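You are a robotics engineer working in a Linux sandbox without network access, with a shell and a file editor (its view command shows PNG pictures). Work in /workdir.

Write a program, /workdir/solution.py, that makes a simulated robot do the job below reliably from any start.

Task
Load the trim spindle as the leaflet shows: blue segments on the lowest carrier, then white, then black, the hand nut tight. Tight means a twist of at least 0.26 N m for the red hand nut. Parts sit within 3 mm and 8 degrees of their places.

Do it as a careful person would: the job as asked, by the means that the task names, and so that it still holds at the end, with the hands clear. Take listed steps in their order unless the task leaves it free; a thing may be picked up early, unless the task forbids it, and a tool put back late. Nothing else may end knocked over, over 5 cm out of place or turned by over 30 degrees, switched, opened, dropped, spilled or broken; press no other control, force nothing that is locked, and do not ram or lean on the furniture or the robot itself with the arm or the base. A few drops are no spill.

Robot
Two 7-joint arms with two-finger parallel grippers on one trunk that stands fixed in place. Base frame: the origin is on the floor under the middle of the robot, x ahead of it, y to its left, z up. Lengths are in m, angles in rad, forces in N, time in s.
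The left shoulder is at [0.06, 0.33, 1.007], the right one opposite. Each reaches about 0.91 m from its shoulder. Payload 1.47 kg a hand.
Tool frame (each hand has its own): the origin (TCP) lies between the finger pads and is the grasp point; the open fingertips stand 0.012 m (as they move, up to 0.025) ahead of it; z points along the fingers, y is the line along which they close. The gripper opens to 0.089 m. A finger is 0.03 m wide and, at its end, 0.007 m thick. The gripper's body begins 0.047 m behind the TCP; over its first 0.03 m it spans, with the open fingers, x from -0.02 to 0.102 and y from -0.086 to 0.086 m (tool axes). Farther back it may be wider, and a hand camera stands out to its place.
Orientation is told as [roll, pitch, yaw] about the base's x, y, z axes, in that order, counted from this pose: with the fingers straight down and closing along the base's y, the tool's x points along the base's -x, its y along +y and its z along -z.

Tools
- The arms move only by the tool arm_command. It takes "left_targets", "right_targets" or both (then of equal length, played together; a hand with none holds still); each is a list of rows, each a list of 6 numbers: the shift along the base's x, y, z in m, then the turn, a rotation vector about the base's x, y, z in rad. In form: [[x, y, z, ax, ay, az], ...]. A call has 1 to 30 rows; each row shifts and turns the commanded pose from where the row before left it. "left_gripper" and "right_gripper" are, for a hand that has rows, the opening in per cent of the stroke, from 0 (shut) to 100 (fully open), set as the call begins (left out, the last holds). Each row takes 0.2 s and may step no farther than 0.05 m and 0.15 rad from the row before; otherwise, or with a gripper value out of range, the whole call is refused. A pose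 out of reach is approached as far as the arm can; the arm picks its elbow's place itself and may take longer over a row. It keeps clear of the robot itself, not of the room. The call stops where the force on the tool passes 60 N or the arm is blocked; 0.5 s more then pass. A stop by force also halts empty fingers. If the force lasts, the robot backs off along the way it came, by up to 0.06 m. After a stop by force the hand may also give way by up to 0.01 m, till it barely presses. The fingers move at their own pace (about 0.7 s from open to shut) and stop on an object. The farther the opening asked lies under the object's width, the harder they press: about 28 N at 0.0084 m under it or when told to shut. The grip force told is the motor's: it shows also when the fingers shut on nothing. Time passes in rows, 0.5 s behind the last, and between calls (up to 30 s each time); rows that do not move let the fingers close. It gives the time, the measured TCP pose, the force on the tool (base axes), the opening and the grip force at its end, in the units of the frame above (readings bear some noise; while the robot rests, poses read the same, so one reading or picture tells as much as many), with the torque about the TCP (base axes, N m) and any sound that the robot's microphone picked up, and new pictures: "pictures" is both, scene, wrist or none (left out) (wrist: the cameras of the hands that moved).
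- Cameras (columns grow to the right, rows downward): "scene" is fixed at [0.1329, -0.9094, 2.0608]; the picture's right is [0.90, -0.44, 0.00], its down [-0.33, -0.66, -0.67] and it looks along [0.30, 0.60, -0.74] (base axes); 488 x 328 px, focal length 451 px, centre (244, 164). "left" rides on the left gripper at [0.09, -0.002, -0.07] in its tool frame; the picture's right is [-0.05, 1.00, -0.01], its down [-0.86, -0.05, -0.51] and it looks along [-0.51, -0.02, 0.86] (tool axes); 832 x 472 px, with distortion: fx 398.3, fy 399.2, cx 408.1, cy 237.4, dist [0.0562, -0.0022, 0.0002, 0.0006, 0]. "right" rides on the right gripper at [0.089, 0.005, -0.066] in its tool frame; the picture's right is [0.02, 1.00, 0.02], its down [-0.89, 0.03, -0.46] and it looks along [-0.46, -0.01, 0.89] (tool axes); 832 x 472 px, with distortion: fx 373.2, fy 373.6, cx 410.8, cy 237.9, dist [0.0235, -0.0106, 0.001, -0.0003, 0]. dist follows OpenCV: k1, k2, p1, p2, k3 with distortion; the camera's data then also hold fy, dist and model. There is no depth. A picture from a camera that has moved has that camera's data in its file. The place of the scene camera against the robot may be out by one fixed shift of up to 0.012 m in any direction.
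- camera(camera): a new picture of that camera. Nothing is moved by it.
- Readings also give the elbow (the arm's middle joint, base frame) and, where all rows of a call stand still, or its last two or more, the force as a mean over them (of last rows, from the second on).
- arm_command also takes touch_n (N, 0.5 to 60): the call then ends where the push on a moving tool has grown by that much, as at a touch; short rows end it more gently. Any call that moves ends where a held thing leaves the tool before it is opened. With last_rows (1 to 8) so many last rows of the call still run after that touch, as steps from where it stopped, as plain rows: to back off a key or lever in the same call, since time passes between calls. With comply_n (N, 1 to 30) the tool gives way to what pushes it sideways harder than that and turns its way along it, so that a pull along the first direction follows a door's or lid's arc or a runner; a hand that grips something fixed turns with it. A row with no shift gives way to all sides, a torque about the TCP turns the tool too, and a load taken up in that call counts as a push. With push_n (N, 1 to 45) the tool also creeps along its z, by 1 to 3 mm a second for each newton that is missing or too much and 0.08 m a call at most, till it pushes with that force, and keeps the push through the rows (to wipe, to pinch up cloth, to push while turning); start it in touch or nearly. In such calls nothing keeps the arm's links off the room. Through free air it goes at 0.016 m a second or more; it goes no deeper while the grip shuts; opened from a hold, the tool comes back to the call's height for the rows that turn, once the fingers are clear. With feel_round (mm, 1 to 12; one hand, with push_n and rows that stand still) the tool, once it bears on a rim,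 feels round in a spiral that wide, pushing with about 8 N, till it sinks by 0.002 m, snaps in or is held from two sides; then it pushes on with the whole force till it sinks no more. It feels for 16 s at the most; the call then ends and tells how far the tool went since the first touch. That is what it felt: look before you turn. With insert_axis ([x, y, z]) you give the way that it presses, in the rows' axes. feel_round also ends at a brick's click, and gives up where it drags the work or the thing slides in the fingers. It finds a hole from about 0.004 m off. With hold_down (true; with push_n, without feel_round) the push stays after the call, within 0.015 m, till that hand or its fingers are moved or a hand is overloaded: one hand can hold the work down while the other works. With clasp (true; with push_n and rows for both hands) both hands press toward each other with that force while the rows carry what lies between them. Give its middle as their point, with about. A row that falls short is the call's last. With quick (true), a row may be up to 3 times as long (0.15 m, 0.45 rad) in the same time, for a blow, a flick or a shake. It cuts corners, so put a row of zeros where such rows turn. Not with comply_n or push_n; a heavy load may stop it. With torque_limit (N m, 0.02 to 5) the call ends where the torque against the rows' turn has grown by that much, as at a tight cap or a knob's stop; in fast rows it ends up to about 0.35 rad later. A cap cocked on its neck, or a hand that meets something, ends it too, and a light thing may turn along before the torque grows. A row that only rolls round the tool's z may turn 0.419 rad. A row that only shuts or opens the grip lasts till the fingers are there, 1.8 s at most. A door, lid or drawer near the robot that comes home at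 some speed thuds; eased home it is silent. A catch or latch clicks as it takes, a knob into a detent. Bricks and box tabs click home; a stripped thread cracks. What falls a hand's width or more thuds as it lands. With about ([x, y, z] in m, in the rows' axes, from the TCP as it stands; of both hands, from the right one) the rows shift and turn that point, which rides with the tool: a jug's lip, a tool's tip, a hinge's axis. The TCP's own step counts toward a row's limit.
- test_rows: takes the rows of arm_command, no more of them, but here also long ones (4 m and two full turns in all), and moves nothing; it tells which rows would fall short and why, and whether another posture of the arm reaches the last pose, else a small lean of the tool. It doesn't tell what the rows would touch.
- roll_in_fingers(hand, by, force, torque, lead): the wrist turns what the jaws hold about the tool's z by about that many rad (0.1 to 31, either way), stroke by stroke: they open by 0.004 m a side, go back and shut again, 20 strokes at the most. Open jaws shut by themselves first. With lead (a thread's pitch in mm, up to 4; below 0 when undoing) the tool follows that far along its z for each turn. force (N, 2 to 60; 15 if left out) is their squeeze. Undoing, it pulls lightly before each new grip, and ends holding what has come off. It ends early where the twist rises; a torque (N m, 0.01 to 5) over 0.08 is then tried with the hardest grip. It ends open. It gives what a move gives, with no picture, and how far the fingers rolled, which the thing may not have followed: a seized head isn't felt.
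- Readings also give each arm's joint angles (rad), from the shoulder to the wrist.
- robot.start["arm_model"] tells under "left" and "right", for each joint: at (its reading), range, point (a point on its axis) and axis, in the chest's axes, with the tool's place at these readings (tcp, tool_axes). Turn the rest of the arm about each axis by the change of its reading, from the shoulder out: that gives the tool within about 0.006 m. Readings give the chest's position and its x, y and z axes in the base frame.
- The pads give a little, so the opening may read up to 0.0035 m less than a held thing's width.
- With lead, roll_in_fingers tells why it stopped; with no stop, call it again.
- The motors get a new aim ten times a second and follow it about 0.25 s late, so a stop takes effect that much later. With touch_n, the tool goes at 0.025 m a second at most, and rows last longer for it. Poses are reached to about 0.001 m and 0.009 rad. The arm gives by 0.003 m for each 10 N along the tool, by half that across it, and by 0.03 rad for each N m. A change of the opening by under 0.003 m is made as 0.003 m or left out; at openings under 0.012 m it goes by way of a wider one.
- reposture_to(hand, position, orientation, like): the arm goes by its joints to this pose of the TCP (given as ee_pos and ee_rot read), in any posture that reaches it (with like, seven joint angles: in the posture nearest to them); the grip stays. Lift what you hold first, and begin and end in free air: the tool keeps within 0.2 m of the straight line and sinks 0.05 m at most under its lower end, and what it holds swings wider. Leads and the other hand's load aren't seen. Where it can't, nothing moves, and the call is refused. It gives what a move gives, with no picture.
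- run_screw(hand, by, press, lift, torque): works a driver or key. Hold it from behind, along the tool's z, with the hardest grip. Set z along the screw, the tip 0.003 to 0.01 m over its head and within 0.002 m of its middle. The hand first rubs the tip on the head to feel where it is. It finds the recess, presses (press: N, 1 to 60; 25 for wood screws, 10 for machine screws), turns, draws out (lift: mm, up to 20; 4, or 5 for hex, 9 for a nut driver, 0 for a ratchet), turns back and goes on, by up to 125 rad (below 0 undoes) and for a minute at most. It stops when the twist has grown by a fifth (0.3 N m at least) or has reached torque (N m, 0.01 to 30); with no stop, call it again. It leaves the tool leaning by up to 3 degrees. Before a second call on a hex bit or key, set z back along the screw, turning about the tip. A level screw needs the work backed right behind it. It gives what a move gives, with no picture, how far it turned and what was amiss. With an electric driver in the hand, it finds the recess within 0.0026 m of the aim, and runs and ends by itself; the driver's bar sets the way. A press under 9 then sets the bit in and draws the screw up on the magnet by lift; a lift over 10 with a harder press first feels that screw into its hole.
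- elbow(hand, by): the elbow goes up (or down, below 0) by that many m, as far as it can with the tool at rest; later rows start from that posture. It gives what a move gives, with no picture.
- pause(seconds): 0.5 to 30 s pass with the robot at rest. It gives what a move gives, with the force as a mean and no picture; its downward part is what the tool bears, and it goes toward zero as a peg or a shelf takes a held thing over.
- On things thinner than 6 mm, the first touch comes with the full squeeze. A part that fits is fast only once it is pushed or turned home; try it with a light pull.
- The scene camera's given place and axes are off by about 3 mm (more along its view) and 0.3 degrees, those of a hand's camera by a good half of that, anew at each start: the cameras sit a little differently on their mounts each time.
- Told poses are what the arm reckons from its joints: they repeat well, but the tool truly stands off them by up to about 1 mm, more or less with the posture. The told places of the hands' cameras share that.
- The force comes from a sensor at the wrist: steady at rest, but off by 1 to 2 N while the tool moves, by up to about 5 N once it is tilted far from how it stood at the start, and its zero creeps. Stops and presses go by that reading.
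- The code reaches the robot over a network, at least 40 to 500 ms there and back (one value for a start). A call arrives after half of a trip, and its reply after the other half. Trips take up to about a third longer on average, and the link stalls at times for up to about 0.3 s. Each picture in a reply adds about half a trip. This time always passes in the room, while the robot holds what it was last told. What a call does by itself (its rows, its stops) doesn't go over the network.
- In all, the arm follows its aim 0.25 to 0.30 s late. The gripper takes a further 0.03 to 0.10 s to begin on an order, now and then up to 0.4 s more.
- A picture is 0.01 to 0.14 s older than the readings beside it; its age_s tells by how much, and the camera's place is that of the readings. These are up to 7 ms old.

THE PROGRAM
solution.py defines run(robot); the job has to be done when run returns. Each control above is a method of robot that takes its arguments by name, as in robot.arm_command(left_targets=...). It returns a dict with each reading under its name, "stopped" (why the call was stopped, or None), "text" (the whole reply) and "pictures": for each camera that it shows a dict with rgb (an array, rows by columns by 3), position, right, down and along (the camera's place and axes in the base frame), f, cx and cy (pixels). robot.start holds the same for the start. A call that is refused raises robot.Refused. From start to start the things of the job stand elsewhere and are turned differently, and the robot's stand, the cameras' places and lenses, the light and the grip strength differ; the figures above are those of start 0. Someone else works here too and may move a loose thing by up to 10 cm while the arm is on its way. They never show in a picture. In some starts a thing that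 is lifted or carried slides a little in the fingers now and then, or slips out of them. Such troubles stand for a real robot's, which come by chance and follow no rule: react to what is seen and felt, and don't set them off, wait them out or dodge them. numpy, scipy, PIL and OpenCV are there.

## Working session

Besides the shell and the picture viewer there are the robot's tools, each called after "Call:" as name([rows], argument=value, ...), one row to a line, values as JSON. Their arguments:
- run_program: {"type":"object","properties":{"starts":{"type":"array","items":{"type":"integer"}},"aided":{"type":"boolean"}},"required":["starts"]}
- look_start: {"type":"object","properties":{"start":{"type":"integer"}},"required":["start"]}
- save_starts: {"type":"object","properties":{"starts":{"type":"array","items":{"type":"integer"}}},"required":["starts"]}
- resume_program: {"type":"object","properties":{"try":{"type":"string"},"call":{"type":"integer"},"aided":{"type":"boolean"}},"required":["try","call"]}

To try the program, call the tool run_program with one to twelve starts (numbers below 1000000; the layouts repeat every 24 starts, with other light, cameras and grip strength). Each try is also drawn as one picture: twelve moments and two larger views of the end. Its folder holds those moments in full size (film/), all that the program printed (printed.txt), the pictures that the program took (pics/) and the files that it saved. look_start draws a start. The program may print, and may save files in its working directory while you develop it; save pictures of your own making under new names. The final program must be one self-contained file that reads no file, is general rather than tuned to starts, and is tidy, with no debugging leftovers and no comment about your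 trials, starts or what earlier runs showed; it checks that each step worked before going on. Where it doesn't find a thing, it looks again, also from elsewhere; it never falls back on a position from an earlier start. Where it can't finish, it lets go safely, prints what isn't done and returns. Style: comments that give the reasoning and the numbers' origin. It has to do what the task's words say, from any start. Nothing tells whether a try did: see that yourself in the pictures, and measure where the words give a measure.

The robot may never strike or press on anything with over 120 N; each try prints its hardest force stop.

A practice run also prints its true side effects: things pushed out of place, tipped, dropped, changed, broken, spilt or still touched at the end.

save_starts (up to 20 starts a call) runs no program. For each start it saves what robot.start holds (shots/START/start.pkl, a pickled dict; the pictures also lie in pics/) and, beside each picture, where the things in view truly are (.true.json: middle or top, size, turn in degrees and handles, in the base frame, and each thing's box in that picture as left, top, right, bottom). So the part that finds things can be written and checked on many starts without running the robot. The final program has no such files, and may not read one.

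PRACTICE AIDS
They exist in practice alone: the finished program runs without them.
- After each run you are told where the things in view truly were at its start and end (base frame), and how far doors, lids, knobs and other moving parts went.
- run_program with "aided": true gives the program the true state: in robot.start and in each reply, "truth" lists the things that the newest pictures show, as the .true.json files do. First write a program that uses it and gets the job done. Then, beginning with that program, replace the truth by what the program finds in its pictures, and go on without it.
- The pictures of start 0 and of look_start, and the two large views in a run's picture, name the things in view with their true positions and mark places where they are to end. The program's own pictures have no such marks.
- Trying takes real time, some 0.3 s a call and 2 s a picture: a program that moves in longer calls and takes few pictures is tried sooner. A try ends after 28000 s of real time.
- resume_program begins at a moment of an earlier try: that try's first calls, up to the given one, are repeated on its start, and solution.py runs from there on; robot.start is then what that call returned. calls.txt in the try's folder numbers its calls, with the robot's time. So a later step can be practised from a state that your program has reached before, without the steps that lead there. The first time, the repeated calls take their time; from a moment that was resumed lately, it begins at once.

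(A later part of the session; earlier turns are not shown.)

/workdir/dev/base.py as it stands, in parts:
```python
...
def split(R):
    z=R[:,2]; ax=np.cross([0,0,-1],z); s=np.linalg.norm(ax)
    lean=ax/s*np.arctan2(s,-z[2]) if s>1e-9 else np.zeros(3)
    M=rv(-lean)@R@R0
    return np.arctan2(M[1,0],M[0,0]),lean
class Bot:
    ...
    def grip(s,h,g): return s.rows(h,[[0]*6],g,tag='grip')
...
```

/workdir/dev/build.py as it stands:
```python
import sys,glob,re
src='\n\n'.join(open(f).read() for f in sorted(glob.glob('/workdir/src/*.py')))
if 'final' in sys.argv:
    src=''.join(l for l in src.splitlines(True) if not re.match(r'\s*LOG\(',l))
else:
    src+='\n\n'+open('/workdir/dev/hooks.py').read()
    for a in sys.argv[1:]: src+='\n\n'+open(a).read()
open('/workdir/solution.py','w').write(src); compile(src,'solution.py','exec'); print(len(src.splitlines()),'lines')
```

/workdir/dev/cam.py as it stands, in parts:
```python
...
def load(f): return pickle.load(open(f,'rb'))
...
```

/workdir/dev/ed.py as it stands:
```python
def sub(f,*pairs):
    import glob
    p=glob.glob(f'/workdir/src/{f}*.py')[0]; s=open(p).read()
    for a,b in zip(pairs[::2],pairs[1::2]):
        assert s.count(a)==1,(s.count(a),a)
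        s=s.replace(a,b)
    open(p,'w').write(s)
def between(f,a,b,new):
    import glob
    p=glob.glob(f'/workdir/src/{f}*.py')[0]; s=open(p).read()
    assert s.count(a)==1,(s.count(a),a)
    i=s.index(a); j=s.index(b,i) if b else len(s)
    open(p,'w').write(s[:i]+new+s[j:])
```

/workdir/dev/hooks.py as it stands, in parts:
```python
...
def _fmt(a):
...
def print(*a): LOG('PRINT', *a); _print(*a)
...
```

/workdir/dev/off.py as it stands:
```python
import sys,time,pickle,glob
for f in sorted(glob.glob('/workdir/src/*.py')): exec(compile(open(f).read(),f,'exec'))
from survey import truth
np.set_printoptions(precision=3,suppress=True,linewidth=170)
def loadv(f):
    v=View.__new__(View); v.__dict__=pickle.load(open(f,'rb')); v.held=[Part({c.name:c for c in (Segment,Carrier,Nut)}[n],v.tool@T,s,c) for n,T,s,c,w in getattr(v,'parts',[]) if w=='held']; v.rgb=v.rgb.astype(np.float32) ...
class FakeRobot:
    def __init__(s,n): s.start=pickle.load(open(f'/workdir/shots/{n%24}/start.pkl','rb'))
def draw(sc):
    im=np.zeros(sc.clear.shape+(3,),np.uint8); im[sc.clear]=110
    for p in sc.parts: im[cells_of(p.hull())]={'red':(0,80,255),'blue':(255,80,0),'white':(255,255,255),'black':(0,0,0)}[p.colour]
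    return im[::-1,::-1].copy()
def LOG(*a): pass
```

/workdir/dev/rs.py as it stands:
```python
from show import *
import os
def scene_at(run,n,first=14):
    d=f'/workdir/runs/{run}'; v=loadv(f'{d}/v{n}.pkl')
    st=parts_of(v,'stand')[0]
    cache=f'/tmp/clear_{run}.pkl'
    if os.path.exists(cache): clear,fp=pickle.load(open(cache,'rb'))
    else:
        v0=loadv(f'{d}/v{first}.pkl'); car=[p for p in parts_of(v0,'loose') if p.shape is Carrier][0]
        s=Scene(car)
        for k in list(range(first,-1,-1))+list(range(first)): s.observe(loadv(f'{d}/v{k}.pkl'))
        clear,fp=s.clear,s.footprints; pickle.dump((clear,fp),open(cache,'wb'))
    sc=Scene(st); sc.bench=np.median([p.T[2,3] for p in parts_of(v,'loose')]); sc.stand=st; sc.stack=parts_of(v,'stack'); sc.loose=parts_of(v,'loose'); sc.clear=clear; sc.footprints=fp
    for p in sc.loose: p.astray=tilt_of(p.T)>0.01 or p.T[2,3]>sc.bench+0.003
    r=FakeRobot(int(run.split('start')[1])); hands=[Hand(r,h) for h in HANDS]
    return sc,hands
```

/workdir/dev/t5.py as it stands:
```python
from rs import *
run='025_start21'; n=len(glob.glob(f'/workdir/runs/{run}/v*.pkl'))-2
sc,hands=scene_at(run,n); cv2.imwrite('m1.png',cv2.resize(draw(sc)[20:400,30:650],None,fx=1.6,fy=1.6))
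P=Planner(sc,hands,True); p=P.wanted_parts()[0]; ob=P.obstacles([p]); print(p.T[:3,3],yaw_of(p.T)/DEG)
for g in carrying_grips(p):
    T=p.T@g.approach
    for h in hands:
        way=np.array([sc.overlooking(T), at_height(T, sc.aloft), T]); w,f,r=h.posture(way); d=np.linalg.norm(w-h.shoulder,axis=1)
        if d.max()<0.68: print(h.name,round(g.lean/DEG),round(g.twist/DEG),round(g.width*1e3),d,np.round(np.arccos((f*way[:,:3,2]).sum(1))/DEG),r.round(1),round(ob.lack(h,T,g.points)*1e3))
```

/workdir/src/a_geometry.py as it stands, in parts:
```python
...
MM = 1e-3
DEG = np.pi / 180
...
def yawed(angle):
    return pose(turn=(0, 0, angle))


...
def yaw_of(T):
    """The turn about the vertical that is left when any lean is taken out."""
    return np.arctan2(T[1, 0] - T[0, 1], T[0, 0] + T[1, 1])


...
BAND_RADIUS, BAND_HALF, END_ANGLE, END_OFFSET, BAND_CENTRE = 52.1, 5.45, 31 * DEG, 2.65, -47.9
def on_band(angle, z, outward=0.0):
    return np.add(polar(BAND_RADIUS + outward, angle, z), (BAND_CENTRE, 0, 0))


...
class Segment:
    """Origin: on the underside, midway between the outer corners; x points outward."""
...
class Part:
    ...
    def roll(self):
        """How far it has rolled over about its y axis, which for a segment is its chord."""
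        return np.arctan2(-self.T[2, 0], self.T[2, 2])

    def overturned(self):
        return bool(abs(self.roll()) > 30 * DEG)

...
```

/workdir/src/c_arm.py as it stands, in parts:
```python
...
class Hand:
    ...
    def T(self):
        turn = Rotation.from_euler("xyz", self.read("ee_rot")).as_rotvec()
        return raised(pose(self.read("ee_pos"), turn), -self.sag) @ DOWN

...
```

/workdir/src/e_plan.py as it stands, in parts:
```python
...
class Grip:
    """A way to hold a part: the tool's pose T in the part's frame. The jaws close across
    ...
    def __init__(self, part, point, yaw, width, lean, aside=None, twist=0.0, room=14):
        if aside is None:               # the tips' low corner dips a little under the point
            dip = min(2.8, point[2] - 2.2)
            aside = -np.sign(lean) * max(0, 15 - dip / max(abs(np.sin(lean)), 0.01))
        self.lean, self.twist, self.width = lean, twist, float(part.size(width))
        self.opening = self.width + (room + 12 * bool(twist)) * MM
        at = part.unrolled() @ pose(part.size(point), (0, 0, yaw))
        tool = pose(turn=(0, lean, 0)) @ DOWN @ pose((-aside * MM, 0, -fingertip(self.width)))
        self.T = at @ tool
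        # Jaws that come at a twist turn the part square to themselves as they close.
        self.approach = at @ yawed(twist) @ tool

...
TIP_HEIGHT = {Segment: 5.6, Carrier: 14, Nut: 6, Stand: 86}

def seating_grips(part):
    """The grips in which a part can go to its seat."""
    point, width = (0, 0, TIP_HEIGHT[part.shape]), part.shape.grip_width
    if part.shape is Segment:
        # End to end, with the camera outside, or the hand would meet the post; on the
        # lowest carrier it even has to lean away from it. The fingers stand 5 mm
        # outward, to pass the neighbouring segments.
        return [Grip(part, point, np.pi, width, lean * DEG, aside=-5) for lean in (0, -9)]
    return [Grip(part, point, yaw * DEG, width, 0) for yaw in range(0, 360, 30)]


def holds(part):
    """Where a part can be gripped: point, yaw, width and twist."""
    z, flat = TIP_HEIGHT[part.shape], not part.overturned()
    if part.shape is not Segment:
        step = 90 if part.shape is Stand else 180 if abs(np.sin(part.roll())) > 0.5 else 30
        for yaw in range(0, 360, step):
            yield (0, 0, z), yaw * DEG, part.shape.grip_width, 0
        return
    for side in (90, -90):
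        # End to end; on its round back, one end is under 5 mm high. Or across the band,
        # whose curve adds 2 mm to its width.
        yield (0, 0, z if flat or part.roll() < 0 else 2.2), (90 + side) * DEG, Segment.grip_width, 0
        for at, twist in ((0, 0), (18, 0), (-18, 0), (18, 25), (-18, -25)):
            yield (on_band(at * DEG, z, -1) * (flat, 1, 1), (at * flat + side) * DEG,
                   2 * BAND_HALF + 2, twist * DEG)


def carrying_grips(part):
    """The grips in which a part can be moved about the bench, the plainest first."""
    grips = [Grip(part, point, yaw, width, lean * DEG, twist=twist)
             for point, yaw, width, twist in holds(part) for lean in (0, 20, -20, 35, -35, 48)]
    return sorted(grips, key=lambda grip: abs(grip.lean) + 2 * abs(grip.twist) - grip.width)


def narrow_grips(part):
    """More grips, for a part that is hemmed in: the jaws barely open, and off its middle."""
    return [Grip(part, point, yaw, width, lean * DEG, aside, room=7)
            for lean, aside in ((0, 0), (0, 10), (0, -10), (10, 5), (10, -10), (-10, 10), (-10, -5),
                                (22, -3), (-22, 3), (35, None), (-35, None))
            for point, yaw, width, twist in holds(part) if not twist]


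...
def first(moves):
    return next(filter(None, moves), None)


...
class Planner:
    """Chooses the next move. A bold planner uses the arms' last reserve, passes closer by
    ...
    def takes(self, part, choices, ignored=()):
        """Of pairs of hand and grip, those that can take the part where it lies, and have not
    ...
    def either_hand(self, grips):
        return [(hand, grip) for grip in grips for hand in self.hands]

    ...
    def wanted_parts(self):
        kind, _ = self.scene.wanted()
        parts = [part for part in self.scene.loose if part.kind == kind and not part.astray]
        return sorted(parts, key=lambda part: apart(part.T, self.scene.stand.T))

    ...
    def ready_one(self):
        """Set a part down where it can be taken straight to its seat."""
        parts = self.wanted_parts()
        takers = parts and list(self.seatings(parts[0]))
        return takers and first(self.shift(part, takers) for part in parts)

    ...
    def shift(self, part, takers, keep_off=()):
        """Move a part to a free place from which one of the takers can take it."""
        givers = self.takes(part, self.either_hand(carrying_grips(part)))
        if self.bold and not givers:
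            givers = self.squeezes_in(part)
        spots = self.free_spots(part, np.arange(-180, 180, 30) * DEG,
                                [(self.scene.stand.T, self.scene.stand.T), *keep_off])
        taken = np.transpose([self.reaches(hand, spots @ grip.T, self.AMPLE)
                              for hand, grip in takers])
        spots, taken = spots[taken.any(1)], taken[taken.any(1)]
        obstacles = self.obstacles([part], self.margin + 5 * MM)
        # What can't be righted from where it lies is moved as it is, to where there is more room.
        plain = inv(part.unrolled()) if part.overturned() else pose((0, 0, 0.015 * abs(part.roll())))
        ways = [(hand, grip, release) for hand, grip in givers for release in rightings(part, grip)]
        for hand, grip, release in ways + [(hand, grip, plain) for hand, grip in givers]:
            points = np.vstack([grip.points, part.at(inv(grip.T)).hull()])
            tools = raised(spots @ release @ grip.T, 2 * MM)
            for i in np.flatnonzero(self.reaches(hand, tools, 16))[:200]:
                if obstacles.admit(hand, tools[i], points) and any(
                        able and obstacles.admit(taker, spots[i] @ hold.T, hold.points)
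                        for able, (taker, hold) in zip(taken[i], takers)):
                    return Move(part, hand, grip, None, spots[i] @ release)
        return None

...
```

```bash
cd /workdir && cat src/a_geometry.py
```

```text
"""Load the trim spindle in the leaflet's order: carrier, four blue segments, carrier,
four white, carrier, four black, then the hand nut, tight.

Everything is found with the hand cameras, by fitting the parts' edges to the pictures.
A part is looked at again just before it is gripped, and once more in the fingers
together with its place. Touch and a picture tell whether it went home. What lies where
no hand can take it straight to its place is first set down somewhere handier.

Poses are 4 x 4 matrices in the base frame, lengths are in m and angles in rad.
"""
import copy
from collections import Counter, namedtuple
from contextlib import suppress
from functools import lru_cache
from itertools import product

import cv2
import numpy as np
from scipy import ndimage, optimize
from scipy.spatial.transform import Rotation

MM = 1e-3
DEG = np.pi / 180
QUARTER = np.pi / 2
HANDS = ("left", "right")
TIERS = ("blue", "white", "black")      # from the lowest carrier up


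# ------------------------------------------------------------------------------- poses

def pose(shift=(0, 0, 0), turn=(0, 0, 0)):
    T = np.eye(4)
    T[:3, :3] = cv2.Rodrigues(np.array(turn, float))[0]
    T[:3, 3] = shift
    return T


def yawed(angle):
    return pose(turn=(0, 0, angle))


def raised(T, height):
    return pose((0, 0, height)) @ T


def at_height(T, z):
    T = T.copy()
    T[..., 2, 3] = z
    return T


def apply(T, points):
    return np.asarray(points) @ T[:3, :3].T + T[:3, 3]


def local(T, points):
    return (np.asarray(points) - T[:3, 3]) @ T[:3, :3]


def turn_of(T):
    return Rotation.from_matrix(T[:3, :3]).as_rotvec()


def yaw_of(T):
    """The turn about the vertical that is left when any lean is taken out."""
    return np.arctan2(T[1, 0] - T[0, 1], T[0, 0] + T[1, 1])


def levelled(T):
    return pose(T[:3, 3], (0, 0, yaw_of(T)))


def tilt_of(T):
    return np.arccos(np.clip(T[2, 2], -1, 1))


def apart(A, B):
    """Distance between two poses as seen from above."""
    return np.linalg.norm((A - B)[..., :2, 3], axis=-1)


def wrap(angle, period=2 * np.pi):
    return (angle + period / 2) % period - period / 2


def unit(v):
    return v / np.maximum(np.linalg.norm(v, axis=-1, keepdims=True), 1e-12)


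inv = np.linalg.inv


# ------------------------------------------------------------------- the parts' shapes
# Sizes are in mm, measured in close pictures, for a set whose stand is 120 mm across.
# The whole set comes some per cent larger or smaller; that scale is found at run time.
# An edge is a row of samples, each with its place and its direction.

def polar(r, angle, z):
    return r * np.cos(angle), r * np.sin(angle), z


def arc(r, z, count, half=np.pi):
    a = half * ((np.arange(count) + 0.5) * 2 / count - 1)
    return np.c_[r * np.cos(a), r * np.sin(a), 0 * a + z, -np.sin(a), np.cos(a), 0 * a]


def line(p, q, count=5):
    p, q = np.array(p, float), np.array(q, float)
    along = np.linspace(0.15, 0.85, count)[:, None]     # corners blur, so they are left out
    return np.c_[p + (q - p) * along, np.tile(unit(q - p), (count, 1))]


def square(half, z):
    corners = [polar(half * 2 ** 0.5, (k + 0.5) * QUARTER, z) for k in range(5)]
    return np.vstack([line(p, q) for p, q in zip(corners, corners[1:])])


# A segment is a band 10.9 wide round a radius of 52.1. Its end faces stand at 31 degrees
# to its middle and 2.65 off its centre, which lies 47.9 behind the outer corners.
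BAND_RADIUS, BAND_HALF, END_ANGLE, END_OFFSET, BAND_CENTRE = 52.1, 5.45, 31 * DEG, 2.65, -47.9


def on_band(angle, z, outward=0.0):
    return np.add(polar(BAND_RADIUS + outward, angle, z), (BAND_CENTRE, 0, 0))


def band_corners(grown):
    """The inner and outer corner: angle, and distance from the band's middle line."""
    return [(END_ANGLE + np.arcsin((END_OFFSET + grown) / (BAND_RADIUS + out)), out)
            for out in (-BAND_HALF - grown, BAND_HALF + grown)]


def band(grown, z):
    corners = band_corners(grown)
    sides = np.vstack([arc(BAND_RADIUS + out, z, 16, 0.95 * a) for a, out in corners])
    sides[:, 0] += BAND_CENTRE
    ends = [line(*[on_band(s * a, z, out) for a, out in corners]) for s in (1, -1)]
    return np.vstack([sides, *ends])


def outside_band(x, y):
    r, angle = np.hypot(x - BAND_CENTRE, y), np.arctan2(abs(y), x - BAND_CENTRE)
    return np.maximum(abs(r - BAND_RADIUS) - BAND_HALF, r * np.sin(angle - END_ANGLE) - END_OFFSET)


def fourfold(edges):
    return np.vstack([apply(yawed(k * QUARTER), edges.reshape(-1, 3)).reshape(-1, 6)
                      for k in range(4)])


class Segment:
    """Origin: on the underside, midway between the outer corners; x points outward."""
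    name = "segment"
    radius, height, grip_width = 33.0, 12.9, 63.0
    outline_z, period = 11.25, 2 * np.pi    # both its flat sides have a chamfer
    rolls = (0, 50, -50, 90, -90)           # degrees about y at which it comes to rest
    rounds = []
    edges = np.vstack([band(-0.95, 0), band(0, 1.65), band(0, 11.25), band(-0.95, 12.9)]
                      + [line(on_band(s * a, 0, out), on_band(s * a, 12.9, out))
                         for a, out in band_corners(0) for s in (1, -1)])
    skin = np.array([on_band(a * DEG, 12.9) for a in range(-28, 29, 4)])
    core = skin * (1, 1, 0.5)
    chamfer = band(-0.6, 12.35)[:, :3]
    # Two rings close round it, so that from any side one of them isn't hidden by it.
    halo = np.array([band(5, z)[:, :3] for z in (0, 12)])

    @staticmethod
    def inside(x, y, z):
        chamfer = np.interp(z, (0, 1.65, 11.25, 12.9), (0.95, 0, 0, 0.95))
        return (z > 0) & (z < 12.9) & (outside_band(x, y) < -chamfer)


class Carrier:
    """A plate with four pockets, each a segment's band grown by its play, and a round hub
    with a square bore."""
    name = "carrier"
    radius, height, grip_width = 61.9, 32.0, 30.0
    outline_z, period = 6.1, QUARTER
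    pocket, play = (44.45, 0, 3.1), 1.2     # where the origin of a seated segment lies
    rolls = (0,)
    rounds = [(14.75, 6.1, 31.2)]
    edges = np.vstack([arc(61.9, 0, 72), arc(61.9, 6.1, 96), arc(14.6, 6.1, 24),
                       arc(14.95, 31.2, 32), square(6.4, 31.2),
                       fourfold(np.vstack([band(play, 3), band(play, 0)]) + (*pocket, 0, 0, 0))])
    skin = arc(34, 6.1, 24)[:, :3]
    core = skin * (1, 1, 0.5)

    @staticmethod
    def inside(x, y, z):
        r, out, aside = np.hypot(x, y), np.maximum(abs(x), abs(y)), np.minimum(abs(x), abs(y))
        in_pocket = outside_band(out - Carrier.pocket[0], aside) < Carrier.play
        plate = (r < 61.9) & (z < np.where(in_pocket, 3.1, 6.1))
        return (z > 0) & (plate | (r < 14.55) & (z < 31.2)) & (out > 6.4)


class Stand:
    """A chamfered foot, a square post with a chamfered end, and an M8 stud."""
    name = "stand"
    radius, height, grip_width = 60.0, 126.0, 12.0
    outline_z, period = 12.0, QUARTER
    foot, shoulder = 16.0, 110.0
    rounds = [(3.8, 110, 125)]
    edges = np.vstack([arc(60, 0, 64), arc(60, 12, 80), arc(56, 16, 48), square(6, 16),
                       square(6, 108), square(4.1, 110), arc(3, 126, 10)]
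                      + [line((x, y, 8), (x, y, 120), 24) for x in (6, -6) for y in (6, -6)])
    skin = arc(42, 16, 24)[:, :3]

    @staticmethod
    def inside(x, y, z):
        r = np.hypot(x, y)
        foot = (z < 16) & (r < np.interp(z, (12, 16), (60, 56)))
        post = (z < 110) & (np.maximum(abs(x), abs(y)) < np.interp(z, (108, 110), (6, 4.1)))
        stud = (z < 126) & (r < np.interp(z, (125, 126), (3.75, 3)))
        return (z > 0) & (foot | post | stud)


class Nut:
    """A faceted knob, taken as round, on a narrower collar."""
    name = "nut"
    radius, height, grip_width = 18.4, 20.0, 37.0
    outline_z, period = 20.0, None
    pitch = 1.25                        # M8
    rolls = (0, 55, 90, 180)            # on its collar, aslant, on its rim, on its head
    rounds = [(18.4, 9, 20)]
    edges = np.vstack([arc(18.4, 20, 56), arc(18.4, 9, 42), arc(4.15, 20, 20),
                       arc(12.05, 0, 28), arc(4.15, 0, 20)])
    skin = arc(11, 20, 12)[:, :3]
    core = skin * (1, 1, 0.5)

    @staticmethod
    def inside(x, y, z):
        r = np.hypot(x, y)
        return (z > 0) & (z < 20) & (r > 4.15) & (r < np.where(z > 9, 18.35, 12))


class Fingertips:
    """The outline that the fully open fingers show their camera, in the tool frame."""
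    radius, height, middle = 55.0, 12.0, (0, 0, 11)
    rounds = []
    edges = np.vstack([edge for s in (1, -1) for edge in (
        line((-14, s * 44.4, 11.27), (14, s * 44.4, 11.27), 12),
        line((15, s * 46.2, 11.07), (15, s * 52, 11.07), 6),
        line((15, s * 51.96, -2), (15, s * 51.96, 12), 8),
        line((-14.58, s * 44.4, -18), (-14.58, s * 44.4, 10), 10))])

    @staticmethod
    def inside(x, y, z):
        return np.zeros(x.shape, bool)


def name_of(kind):
    shape, colour = kind
    return f"{colour} segment" if shape is Segment else shape.name


class Part:
    def __init__(self, shape, T, scale, colour=None):
        self.shape, self.T, self.scale, self.colour = shape, T, scale, colour
        self.seen_from = np.inf         # the distance of the closest look at it
        self.astray = False             # it has fallen, and not upright onto the bench

    @property
    def kind(self):
        return self.shape, self.colour

    def __str__(self):
        return name_of(self.kind)

    def at(self, T):
        return Part(self.shape, T, self.scale, self.colour)

    def size(self, nominal_mm):
        return np.multiply(nominal_mm, self.scale * MM)

    def points(self, nominal_mm):
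        return apply(self.T, self.size(nominal_mm))

    def middle(self):
        return self.points((0, 0, self.shape.outline_z))

    def hull(self):
        """Points all over the part, for checking clearances."""
        return self.points(np.vstack([self.shape.edges[:, :3], self.shape.skin]))

    def bottom(self):
        return self.hull()[:, 2].min()

    def roll(self):
        """How far it has rolled over about its y axis, which for a segment is its chord."""
        return np.arctan2(-self.T[2, 0], self.T[2, 2])

    def overturned(self):
        return bool(abs(self.roll()) > 30 * DEG)

    def unrolled(self):
        """The pose, in the part's frame, that it would have in its place without that roll."""
        T = self.T @ pose(self.size((0, 0, self.shape.height / 2)), (0, -self.roll(), 0))
        T = levelled(T) if self.overturned() else T
        return inv(self.T) @ T @ pose((0, 0, local(T, self.hull())[:, 2].min()))

    def surround(self):
        """A ring of points on the bench, outside the part's own shadow."""
        return self.points(arc(self.shape.radius + 16, 0, 48)[:, :3])

    def contains(self, points):
        p = local(self.T, points) / self.size(1)
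        near = ((abs(p[..., 0]) < self.shape.radius) & (abs(p[..., 1]) < self.shape.radius)
                & (p[..., 2] < self.shape.height))
        near[near] = self.shape.inside(*p[near].T)
        return near


# -------------------------------------------------------------------- the hand's shape

STROKE = 0.0888
DOWN = pose(turn=(0, np.pi, 0))         # the tool's axes at roll = pitch = yaw = 0


def fingertip(opening):
    """How far the tips stand ahead of the TCP. They swing on links of 55 mm, which gives
    the 12 mm (open) and 25 mm (at the most) that the robot's data name."""
    return np.sqrt(0.055 ** 2 - (opening / 2 - 0.0091) ** 2) - 0.030


def hand_boxes(opening):
    """The hand as boxes (low corner, high corner) in the tool frame, from the robot's data
    and from pictures that one hand took of the other. The first six move with the jaws."""
    half, tip = opening / 2 / MM, fingertip(opening) / MM
    jaw = [((-15, half, tip - 15), (15, half + 7.5, tip)),                  # fingertip
           ((-16, half, tip - 45), (16, half + 13, tip - 15)),              # finger
           ((-16, half - 3, tip - 100), (16, half + 50, tip - 42))]         # links
    mirrored = [((a[0], -b[1], a[2]), (b[0], -a[1], b[2])) for a, b in jaw]
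    fixed = [((-23, -52, -78), (33, 52, -47)),                              # palm
             ((-38, -52, -160), (42, 52, -78)),                             # body
             ((-52, -18, -118), (-28, 18, -75)),                            # box on its back
             ((33, -10, -125), (70, 10, -80)),                              # camera's arm
             ((65, -24, -100), (110, 24, -54)),                             # camera
             ((-55, -55, -290), (55, 55, -160))]                            # wrist
    return np.array(jaw + mirrored + fixed) * MM


@lru_cache
def hand_points(opening):
    """Points all over those boxes, so close that not even the stud could pass between."""
    points = []
    for low, high in hand_boxes(opening):
        ticks = [np.linspace(a, b, 2 + int((b - a) / 0.011)) for a, b in zip(low, high)]
        grid = np.stack(np.meshgrid(*ticks), axis=-1).reshape(-1, 3)
        points.append(grid[((grid == low) | (grid == high)).any(1)])
    return np.vstack(points)


def gap_to_boxes(points, boxes):
    """Each point's distance from the nearest box, along the axes; below 0 inside one."""
    gap = np.full(points.shape[:-1], np.inf)
    for low, high in boxes:
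        off = np.maximum(low - points, points - high)
        gap = np.minimum(gap, np.maximum(np.maximum(off[..., 0], off[..., 1]), off[..., 2]))
    return gap
```

```bash
cd /workdir/dev && export OMP_NUM_THREADS=1 && python t5.py | head -40; cat show.py | head -60
```

```text
[ 0.874 -0.06   0.749] 160.75333359393488
left 48 0 63 [0.605 0.662 0.673] [13. 31. 20.] [0.5 0.2 0.3] 42
right 48 0 63 [0.617 0.652 0.658] [43. 51. 43.] [-1.4 -1.1 -1.3] 42
right 48 0 13 [0.613 0.651 0.658] [38. 48. 39.] [1.3 1.  1.2] -3
right 35 -25 13 [0.617 0.661 0.661] [33. 49. 37.] [0.3 0.2 0.3] -3
right -35 -25 13 [0.617 0.661 0.661] [33. 49. 37.] [-2.8 -2.9 -2.9] -3
right 48 -25 13 [0.584 0.624 0.639] [11. 18. 12.] [1.1 0.5 0.8] -3
from off import *
SH={c.name:c for c in (Segment,Carrier,Stand,Nut)}
def parts_of(v,*which):
    return [Part(SH[n],(v.tool@T if w=='held' else T),s,c) for n,T,s,c,w in getattr(v,'parts',[]) if not which or w in which]
def overlay(v,parts=None,gain=1.0):
    im=np.ascontiguousarray((v.rgb*gain).clip(0,255).astype(np.uint8)[:,:,::-1]); P=parts_of(v) if parts is None else parts
    for p in P:
        for x,y in visible_edges(p,v,[q for q in P if q is not p])[0]: im[int(round(y)),int(round(x))]=(0,255,0)
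    return np.ascontiguousarray(im[::-1,::-1])
if __name__=='__main__':
    d=glob.glob(f'/workdir/runs/{sys.argv[1]}')[0]; ims=[]
    for n in sys.argv[2:]:
        im=overlay(loadv(f'{d}/v{n.rstrip("r")}.pkl'),[] if n.endswith('r') else None,1.2); cv2.putText(im,n,(5,15),0,0.5,(0,255,255)); ims.append(im)
    if len(ims)>1 and len(ims)%2: ims.append(ims[0]*0)
    cv2.imwrite('/workdir/dev/m1.png',np.vstack([np.hstack(ims[i:i+2]) for i in range(0,len(ims),2)]))
```

```bash
cd /workdir && ls shots | head -50 | tr '\n' ' '; ls shots/0 shots/0/pics; python - <<'E'
import json,glob
d=json.load(open(glob.glob('shots/21/pics/*scene*.true.json')[0]))
print(type(d)); 
print(json.dumps(d)[:1500])
E
```

```text
0 1 10 11 12 13 14 15 16 17 18 19 2 20 21 22 23 24 25 26 27 28 29 3 30 31 4 5 6 7 8 9 shots/0:
pics
start.pkl

shots/0/pics:
000_left.json
000_left.png
000_left.true.json
000_right.json
000_right.png
000_right.true.json
000_scene.json
000_scene.png
000_scene.true.json
<class 'dict'>
{"time_s": 0.0, "things": [{"name": "spindle stand", "centre": [0.687, 0.233, 0.811], "size": [0.12, 0.12, 0.126], "yaw": -64.0, "tilt": 0, "foot_top_z": [0.748, 0.875], "box": [205, 117, 247, 158]}, {"name": "trim carrier", "centre": [0.559, 0.359, 0.764], "size": [0.124, 0.124, 0.032], "yaw": -80.0, "tilt": 0, "foot_top_z": [0.748, 0.78], "box": [148, 149, 193, 191]}, {"name": "blue trim segment", "centre": [0.569, -0.077, 0.755], "size": [0.063, 0.019, 0.013], "yaw": -67.0, "tilt": 0, "foot_top_z": [0.748, 0.761], "box": [315, 197, 338, 207]}, {"name": "blue trim segment", "centre": [0.546, 0.085, 0.755], "size": [0.063, 0.019, 0.013], "yaw": -81.0, "tilt": 0, "foot_top_z": [0.748, 0.761], "box": [254, 191, 278, 200]}, {"name": "blue trim segment", "centre": [0.874, -0.06, 0.755], "size":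 [0.063, 0.019, 0.013], "yaw": 71.0, "tilt": 0, "foot_top_z": [0.748, 0.761], "box": [329, 96, 348, 109]}, {"name": "blue trim segment", "centre": [0.717, -0.18, 0.755], "size": [0.063, 0.019, 0.013], "yaw": -101.0, "tilt": 0, "foot_top_z": [0.748, 0.761], "box": [361, 155, 383, 167]}, {"name": "trim carrier", "centre": [0.704, 0.37, 0.764], "size": [0.124, 0.124, 0.032], "yaw": -102.0, "tilt": 0, "foot_top_z": [0.748, 0.78], "box": [160, 104, 203, 143]}, {"name": "white trim segment", "centre": [0.556, 0.009, 0.755], "size": [0.063, 0.019, 0.013], "yaw": -114.0, "tilt": 0, "foot_top_z": [0.748, 0.761], "box": [284, 191, 304, 207]}, {"name": "white trim segment", "centre": [0.638, -0.155, 
```

```bash
cd /workdir && python - <<'E'
import json,glob,numpy as np
S=np.array([[0.06,0.33],[0.06,-0.33]])
for s in range(32):
    d=json.load(open(f'shots/{s}/pics/000_scene.true.json'))['things']
    rows=[]
    for t in d:
        if any(k in t['name'] for k in ('segment','carrier','nut','stand')) and 'leaflet' not in t['name']:
            r=np.linalg.norm(np.array(t['centre'][:2])-S,axis=1).min()
            rows.append((round(r,3),t['name'].split()[-1][:3],t['centre'][:2],t['yaw']))
    rows.sort(reverse=True)
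    print(s,len(rows),*[f"{r[0]} {r[1]} {r[2]} {r[3]:.0f} |" for r in rows[:2]])
E
```

```text
0 16 0.811 seg [0.831, -0.079] -108 | 0.762 seg [0.775, 0.067] 102 |
1 16 0.785 seg [0.787, 0.035] 93 | 0.781 seg [0.809, -0.107] 118 |
2 16 0.783 seg [0.796, -0.064] 125 | 0.766 seg [0.774, 0.053] 124 |
3 16 0.728 seg [0.788, -0.314] 117 | 0.725 seg [0.744, -0.091] 58 |
4 16 0.76 seg [0.819, -0.302] -50 | 0.742 seg [0.772, -0.121] -89 |
5 16 0.763 car [0.822, 0.283] -118 | 0.752 car [0.782, 0.118] -106 |
6 16 0.725 seg [0.743, -0.086] 79 | 0.724 seg [0.77, -0.189] -86 |
7 16 0.77 seg [0.778, 0.051] -50 | 0.739 seg [0.741, -0.044] 96 |
8 16 0.779 seg [0.77, 0.009] -89 | 0.765 seg [0.786, -0.09] -91 |
9 16 0.803 seg [0.836, -0.122] -103 | 0.784 seg [0.783, -0.026] 75 |
10 16 0.767 seg [0.778, -0.061] 95 | 0.763 seg [0.811, -0.196] -74 |
11 16 0.779 seg [0.802, -0.093] -125 | 0.741 seg [0.742, 0.041] -117 |
12 16 0.829 seg [0.841, -0.052] 97 | 0.759 seg [0.754, -0.022] 38 |
13 16 0.808 car [0.868, 0.315] -96 | 0.722 sta [0.719, 0.034] -89 |
14 16 0.778 seg [0.784, 0.044] 64 | 0.729 seg [0.731, 0.044] 97 |
15 16 0.755 seg [0.783, -0.111] 84 | 0.748 seg [0.756, 0.056] 137 |
16 16 0.733 seg [0.749, -0.081] -71 | 0.72 seg [0.766, -0.189] -97 |
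17 16 0.747 seg [0.757, -0.061] -45 | 0.746 seg [0.778, 0.126] -71 |
18 16 0.777 seg [0.772, 0.019] 88 | 0.769 seg [0.821, -0.219] -125 |
19 16 0.808 seg [0.805, 0.018] 114 | 0.739 seg [0.738, -0.037] 74 |
20 16 0.774 seg [0.785, -0.059] 80 | 0.74 seg [0.74, 0.037] 114 |
21 16 0.858 seg [0.874, -0.06] 71 | 0.784 seg [0.781, 0.022] -126 |
22 16 0.823 seg [0.815, 0.003] 75 | 0.776 seg [0.801, -0.101] 61 |
23 16 0.767 seg [0.775, 0.052] -96 | 0.762 seg [0.774, -0.064] 31 |
24 16 0.811 seg [0.831, -0.079] -108 | 0.762 seg [0.775, 0.067] 102 |
25 16 0.784 seg [0.787, 0.036] 93 | 0.781 seg [0.809, -0.107] 118 |
26 16 0.783 seg [0.796, -0.064] 125 | 0.766 seg [0.774, 0.053] 124 |
27 16 0.728 seg [0.788, -0.314] 117 | 0.725 seg [0.744, -0.091] 58 |
28 16 0.76 seg [0.819, -0.302] -50 | 0.742 seg [0.772, -0.121] -89 |
29 16 0.763 car [0.822, 0.283] -118 | 0.752 car [0.782, 0.118] -106 |
30 16 0.725 seg [0.743, -0.086] 79 | 0.724 seg [0.77, -0.189] -86 |
31 16 0.77 seg [0.778, 0.051] -50 | 0.739 seg [0.741, -0.044] 96 |
```

```bash
cd /workdir/dev && cat > e1.py <<'E'
from ed import *
between('e','def seating_grips(part):','def narrow_grips','''def seating_grips(part):
    """The grips in which a part can go to its seat."""
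    point, width = (0, 0, TIP_HEIGHT[part.shape]), part.shape.grip_width
    if part.shape is Segment:
        # End to end, with the camera outside, or the hand would meet the post; on the
        # lowest carrier it even has to lean away from it. The fingers stand 5 mm
        # outward, to pass the neighbouring segments.
        return [Grip(part, point, np.pi, width, lean * DEG, aside=-5) for lean in (0, -9)]
    return [Grip(part, point, yaw * DEG, width, 0) for yaw in range(0, 360, 30)]


def holds(part, fine=False):
    """Where a part can be gripped: point, yaw, width and twist."""
    z, flat = TIP_HEIGHT[part.shape], not part.overturned()
    if part.shape is not Segment:
        on_rim = abs(np.sin(part.roll())) > 0.5
        step = 90 if part.shape is Stand else 180 if on_rim else 15 if fine else 30
        for yaw in range(0, 360, step):
            yield (0, 0, z), yaw * DEG, part.shape.grip_width, 0
        return
    slants = [(0, 0), *((s * 18, s * twist) for s in (1, -1) for twist in (0, 25) + fine * (12, 37))]
    for side in (90, -90):
        # End to end; on its round back, one end is under 5 mm high. Or across the band,
        # whose curve adds 2 mm to its width.
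        yield (0, 0, z if flat or part.roll() < 0 else 2.2), (90 + side) * DEG, Segment.grip_width, 0
        for at, twist in slants:
            yield (on_band(at * DEG, z, -1) * (flat, 1, 1), (at * flat + side) * DEG,
                   2 * BAND_HALF + 2, twist * DEG)


def carrying_grips(part, fine=False):
    """The grips in which a part can be moved about the bench, the plainest first. A fine
    choice has more of them, for a part at the end of the arms' reach."""
    leans = (0, 20, -20, 35, -35, 48) + fine * (42, -42, -50, 55, 62)
    grips = [Grip(part, point, yaw, width, lean * DEG, twist=twist)
             for point, yaw, width, twist in holds(part, fine) for lean in leans]
    return sorted(grips, key=lambda grip: abs(grip.lean) + 2 * abs(grip.twist) - grip.width)


''')
sub('e','givers = self.takes(part, self.either_hand(carrying_grips(part)))','givers = self.takes(part, self.either_hand(carrying_grips(part, self.bold)))')
E
python e1.py && python build.py && cat > t7.py <<'E'
from rs import *
import time
run='025_start21'; n=len(glob.glob(f'/workdir/runs/{run}/v*.pkl'))-2
sc,hands=scene_at(run,n)
P=Planner(sc,hands,True); p=P.wanted_parts()[0]; T0=p.T.copy(); print(p.T[:3,3],yaw_of(p.T)/DEG, sc.bench)
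for dy in range(0,180,10):
    p.T=T0@yawed(dy*DEG); t=time.time()
    g=P.takes(p,P.either_hand(carrying_grips(p,True)))
    print(dy,len(g),[(h.name[0],round(x.lean/DEG),round(x.twist/DEG),round(x.width*1e3)) for h,x in g[:5]],round(time.time()-t,1))
p.T=T0; t=time.time(); m=P.ready_one(); print(_fmt(m) if m else None,time.time()-t)
E
OMP_NUM_THREADS=1 python t7.py; head -30 off.py
```

```text
2119 lines
[ 0.874 -0.06   0.749] 160.75333359393488 0.7486073641293672
0 0 [] 0.1
10 0 [] 0.1
20 1 [('r', 48, -37, 13)] 0.1
30 2 [('r', 42, 0, 63), ('r', 62, -37, 13)] 0.1
40 0 [] 0.1
50 0 [] 0.1
60 0 [] 0.1
70 0 [] 0.1
80 0 [] 0.1
90 0 [] 0.1
100 0 [] 0.1
110 2 [('r', 42, 0, 13), ('r', 48, 0, 13)] 0.1
120 5 [('r', 42, 0, 13), ('r', 42, 0, 13), ('r', 48, 0, 13), ('r', 55, 0, 13), ('r', 62, 0, 13)] 0.1
130 8 [('r', -35, 0, 13), ('r', 35, 0, 13), ('r', 42, 0, 13), ('r', 48, 0, 13), ('r', 42, -12, 13)] 0.1
140 9 [('r', 35, 0, 13), ('r', 42, 0, 13), ('r', 42, -12, 13), ('r', 48, -12, 13), ('r', 62, -12, 13)] 0.1
150 8 [('r', 35, 0, 13), ('r', 48, 0, 13), ('r', 35, -12, 13), ('r', 42, -25, 13), ('r', 48, -25, 13)] 0.1
160 9 [('r', 42, 0, 13), ('r', 48, 0, 13), ('r', 35, -12, 13), ('r', 35, -25, 13), ('r', 42, -25, 13)] 0.1
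170 7 [('r', 42, 0, 13), ('r', 48, 0, 13), ('r', 55, 0, 13), ('r', 62, 0, 13), ('r', 42, -12, 13)] 0.1
None 0.22464299201965332
import sys,time,pickle,glob
for f in sorted(glob.glob('/workdir/src/*.py')): exec(compile(open(f).read(),f,'exec'))
from survey import truth
np.set_printoptions(precision=3,suppress=True,linewidth=170)
def loadv(f):
    v=View.__new__(View); v.__dict__=pickle.load(open(f,'rb')); v.held=[Part({c.name:c for c in (Segment,Carrier,Nut)}[n],v.tool@T,s,c) for n,T,s,c,w in getattr(v,'parts',[]) if w=='held']; v.rgb=v.rgb.astype(np.float32); return v
class FakeRobot:
    def __init__(s,n): s.start=pickle.load(open(f'/workdir/shots/{n%24}/start.pkl','rb'))
def draw(sc):
    im=np.zeros(sc.clear.shape+(3,),np.uint8); im[sc.clear]=110
    for p in sc.parts: im[cells_of(p.hull())]={'red':(0,80,255),'blue':(255,80,0),'white':(255,255,255),'black':(0,0,0)}[p.colour]
    return im[::-1,::-1].copy()
def LOG(*a): pass
```

```bash
cd /workdir/dev && sed -i 's/for g in carrying_grips(p):/for g in carrying_grips(p,True):/; s/d.max()<0.68/d.max()<0.66/' t5.py && OMP_NUM_THREADS=1 python t5.py | head -50
```

```text
[ 0.874 -0.06   0.749] 160.75333359393488
right 48 0 63 [0.617 0.652 0.658] [43. 51. 43.] [-1.4 -1.1 -1.3] 42
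right -50 0 63 [0.613 0.649 0.656] [42. 50. 42.] [1.7 2.  1.8] 43
right 48 0 13 [0.613 0.651 0.658] [38. 48. 39.] [1.3 1.  1.2] -3
right -50 0 13 [0.609 0.648 0.655] [37. 45. 38.] [-1.7 -2.  -1.9] 24
right 55 0 63 [0.605 0.642 0.65 ] [41. 43. 41.] [-1.6 -1.4 -1.4] 45
right 55 0 13 [0.601 0.641 0.65 ] [36. 39. 37.] [1.6 1.3 1.4] -3
right 62 0 63 [0.596 0.635 0.649] [43. 41. 40.] [-1.9 -1.6 -1.8] 47
right 62 0 13 [0.592 0.634 0.648] [38. 36. 36.] [1.9 1.6 1.8] -3
right 42 -12 13 [0.605 0.649 0.653] [29. 45. 34.] [0.9 0.6 0.8] -3
right -42 -12 13 [0.605 0.649 0.653] [29. 45. 34.] [-2.2 -2.5 -2.4] 7
right 48 -12 13 [0.592 0.636 0.646] [23. 30. 25.] [1.2 0.9 1.1] -3
right -50 -12 13 [0.589 0.632 0.645] [22. 27. 24.] [-1.8 -2.2 -1.9] 24
right 55 -12 13 [0.587 0.628 0.649] [21. 23. 25.] [1.7 1.3 1.7] -3
right 62 -12 13 [0.579 0.629 0.649] [23. 21. 23.] [2.1 1.8 2.2] -3
right 42 -25 13 [0.588 0.639 0.645] [18. 31. 23.] [0.5 0.3 0.4] -3
right -42 -25 13 [0.588 0.639 0.645] [18. 31. 23.] [-2.7 -2.8 -2.8] 7
right 48 -25 13 [0.584 0.624 0.639] [11. 18. 12.] [1.1 0.5 0.8] -3
right -50 -25 13 [0.601 0.621 0.648] [14. 15. 17.] [-1.6 -2.6 -1.9] 24
right 42 -37 13 [0.585 0.638 0.643] [16. 29. 20.] [-0.2 -0.1 -0.2] -3
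right -42 -37 13 [0.585 0.638 0.643] [16. 29. 20.] [2.9 3.  3. ] 7
right 48 -37 13 [0.579 0.622 0.635] [ 8. 16.  8.] [-0.9 -0.2 -0.4] -3
right -50 -37 13 [0.608 0.618 0.644] [15. 12. 11.] [1.5 2.9 2.2] 24
```

View /workdir/dev/m1.png

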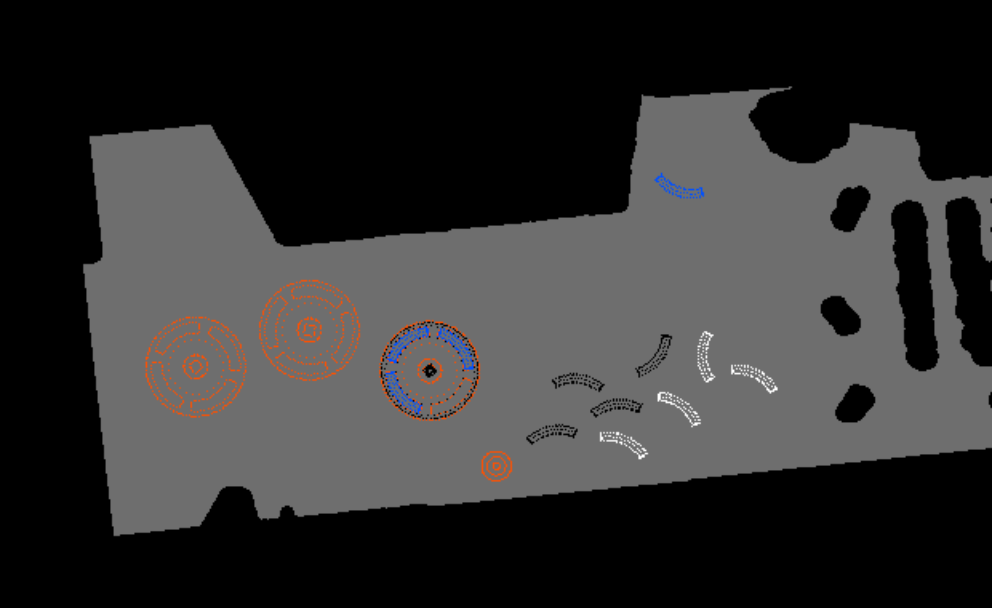

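```bash
cd /workdir/dev && cat > e2.py <<'E'
from ed import *
sub('e','''        self.opening = self.width + (room + 12 * bool(twist)) * MM
''','''        self.opening = (self.width + 25 * MM * abs(np.sin(twist))) / np.cos(twist) + room * MM
''',
'''    slants = [(0, 0), *((s * 18, s * twist) for s in (1, -1) for twist in (0, 25) + fine * (12, 37))]
''','''    slants = (list(product((0, 18, -18), (0, 25, -25, 38, -38, 50, -50))) if fine
              else [(0, 0), (18, 0), (-18, 0), (18, 25), (-18, -25)])
''',
'fine * (42, -42, -50, 55, 62)','fine * (39, -39, 42, -42, 45, 55)')
E
python e2.py && python build.py && sed -i 's/_fmt(m) if m else None/m and (m.hand.name,m.grip.lean\/DEG,m.grip.twist\/DEG,m.grip.opening,m.place[:2,3])/' t7.py && OMP_NUM_THREADS=1 python t7.py;  sed -i 's/d.max()<0.66/d.max()<0.643/' t5.py; OMP_NUM_THREADS=1 python t5.py
```

```text
2120 lines
[ 0.874 -0.06   0.749] 160.75333359393488 0.7486073641293672
0 10 [('r', 55, -25, 13), ('r', 42, -38, 13), ('r', 45, -38, 13), ('r', 48, -38, 13), ('r', 55, -38, 13)] 0.3
10 5 [('r', 48, -38, 13), ('r', 55, -38, 13), ('r', 42, -50, 13), ('r', 45, -50, 13), ('r', 55, -50, 13)] 0.3
20 5 [('r', 45, -38, 13), ('r', 48, -38, 13), ('r', 42, -50, 13), ('r', 45, -50, 13), ('r', 48, -50, 13)] 0.3
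30 3 [('r', 42, 0, 63), ('r', 42, -50, 13), ('r', 45, -50, 13)] 0.3
40 1 [('r', 48, -50, 13)] 0.3
50 2 [('r', 45, 0, 63), ('r', 42, 50, 13)] 0.3
60 2 [('r', 45, 50, 13), ('r', 48, 50, 13)] 0.3
70 7 [('r', 45, 38, 13), ('r', 48, 38, 13), ('r', 39, 50, 13), ('r', 42, 50, 13), ('r', 45, 50, 13)] 0.3
80 9 [('r', 39, 38, 13), ('r', 42, 38, 13), ('r', 48, 38, 13), ('r', 55, 38, 13), ('r', 39, 50, 13)] 0.3
90 12 [('r', 42, 25, 13), ('r', 45, 25, 13), ('r', 55, 25, 13), ('r', 39, 38, 13), ('r', 39, 38, 13)] 0.3
100 13 [('r', 39, 25, 13), ('r', 39, 25, 13), ('r', 42, 25, 13), ('r', 45, 25, 13), ('r', 48, 25, 13)] 0.3
110 17 [('r', 42, 0, 13), ('r', 45, 0, 13), ('r', 48, 0, 13), ('r', -35, 25, 13), ('r', 35, 25, 13)] 0.3
120 19 [('r', 39, 0, 13), ('r', 42, 0, 13), ('r', 42, 0, 13), ('r', 45, 0, 13), ('r', 48, 0, 13)] 0.3
130 16 [('r', -35, 0, 13), ('r', 35, 0, 13), ('r', 39, 0, 13), ('r', 39, 0, 13), ('r', 42, 0, 13)] 0.3
140 18 [('r', 35, 0, 13), ('r', 39, 0, 13), ('r', 42, 0, 13), ('r', 45, 0, 13), ('r', 39, 25, 13)] 0.3
150 13 [('r', 35, 0, 13), ('r', 39, 0, 13), ('r', 48, 0, 13), ('r', 39, -25, 13), ('r', 42, -25, 13)] 0.3
160 14 [('r', 39, 0, 13), ('r', 42, 0, 13), ('r', 45, 0, 13), ('r', 48, 0, 13), ('r', 35, -25, 13)] 0.3
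170 12 [('r', 42, 0, 13), ('r', 45, 0, 13), ('r', 48, 0, 13), ('r', 55, 0, 13), ('r', 35, -25, 13)] 0.3
('right', 55.0, -25.0, np.float64(0.03987936089021507), array([0.696, 0.034])) 0.33618736267089844
[ 0.874 -0.06   0.749] 160.75333359393488
right 45 -25 13 [0.58  0.631 0.64 ] [13. 24. 16.] [0.6 0.4 0.5] -3
right 48 -25 13 [0.591 0.632 0.641] [29. 34. 28.] [1.3 1.1 1.3] -3
right 48 -25 13 [0.584 0.624 0.639] [11. 18. 12.] [1.1 0.5 0.8] -3
right 55 -25 13 [0.581 0.624 0.64 ] [28. 29. 26.] [1.7 1.4 1.7] -3
right 39 -38 13 [0.594 0.64  0.643] [26. 37. 27.] [0.6 0.5 0.6] -3
right -39 -38 13 [0.594 0.64  0.643] [26. 37. 27.] [-2.5 -2.7 -2.6] 1
right 42 -38 13 [0.584 0.632 0.637] [21. 30. 21.] [0.7 0.5 0.7] -3
right -42 -38 13 [0.584 0.632 0.637] [21. 30. 21.] [-2.4 -2.6 -2.5] 7
right 45 -38 13 [0.578 0.624 0.635] [17. 25. 17.] [0.9 0.6 0.9] -3
right 45 -38 13 [0.575 0.63  0.638] [11. 22. 14.] [-0.4 -0.2 -0.3] -3
right 48 -38 13 [0.578 0.619 0.638] [15. 20. 16.] [1.3 0.8 1.2] -3
right 48 -38 13 [0.596 0.634 0.642] [36. 40. 34.] [1.4 1.2 1.4] -3
right 48 -38 13 [0.582 0.622 0.636] [ 9. 16.  9.] [-1.  -0.3 -0.5] -3
right 55 -38 13 [0.585 0.625 0.637] [35. 35. 32.] [1.7 1.5 1.7] -3
right 39 -50 13 [0.585 0.635 0.638] [20. 32. 21.] [0.1 0.1 0.1] -3
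right 39 -50 13 [0.596 0.639 0.641] [30. 40. 30.] [0.8 0.7 0.8] -3
right -39 -50 13 [0.585 0.635 0.638] [20. 32. 21.] [-3.  -3.1 -3. ] 1
right -39 -50 13 [0.596 0.639 0.641] [30. 40. 30.] [-2.3 -2.5 -2.3] 1
right 42 -50 13 [0.573 0.626 0.632] [14. 25. 15.] [0.1 0.1 0.1] -3
right 42 -50 13 [0.587 0.631 0.636] [26. 34. 25.] [1.  0.8 0.9] -3
right -42 -50 13 [0.573 0.626 0.632] [14. 25. 15.] [-3. -3. -3.] 7
right -42 -50 13 [0.587 0.631 0.636] [26. 34. 25.] [-2.2 -2.4 -2.2] 7
right 45 -50 13 [0.562 0.617 0.626] [ 8. 19.  9.] [0.3 0.1 0.2] -3
right 45 -50 13 [0.58  0.624 0.633] [23. 29. 22.] [1.1 0.9 1.1] -3
right 48 -50 13 [0.578 0.61  0.633] [ 9. 13.  9.] [1.1 0.2 0.8] -3
right 48 -50 13 [0.576 0.619 0.634] [22. 26. 21.] [1.3 1.  1.4] -3
right 48 -50 13 [0.586 0.631 0.643] [18. 25. 19.] [-1.2 -0.8 -1. ] 9
right 55 -50 13 [0.573 0.615 0.64 ] [20. 21. 20.] [1.8 1.5 2. ] -3
```

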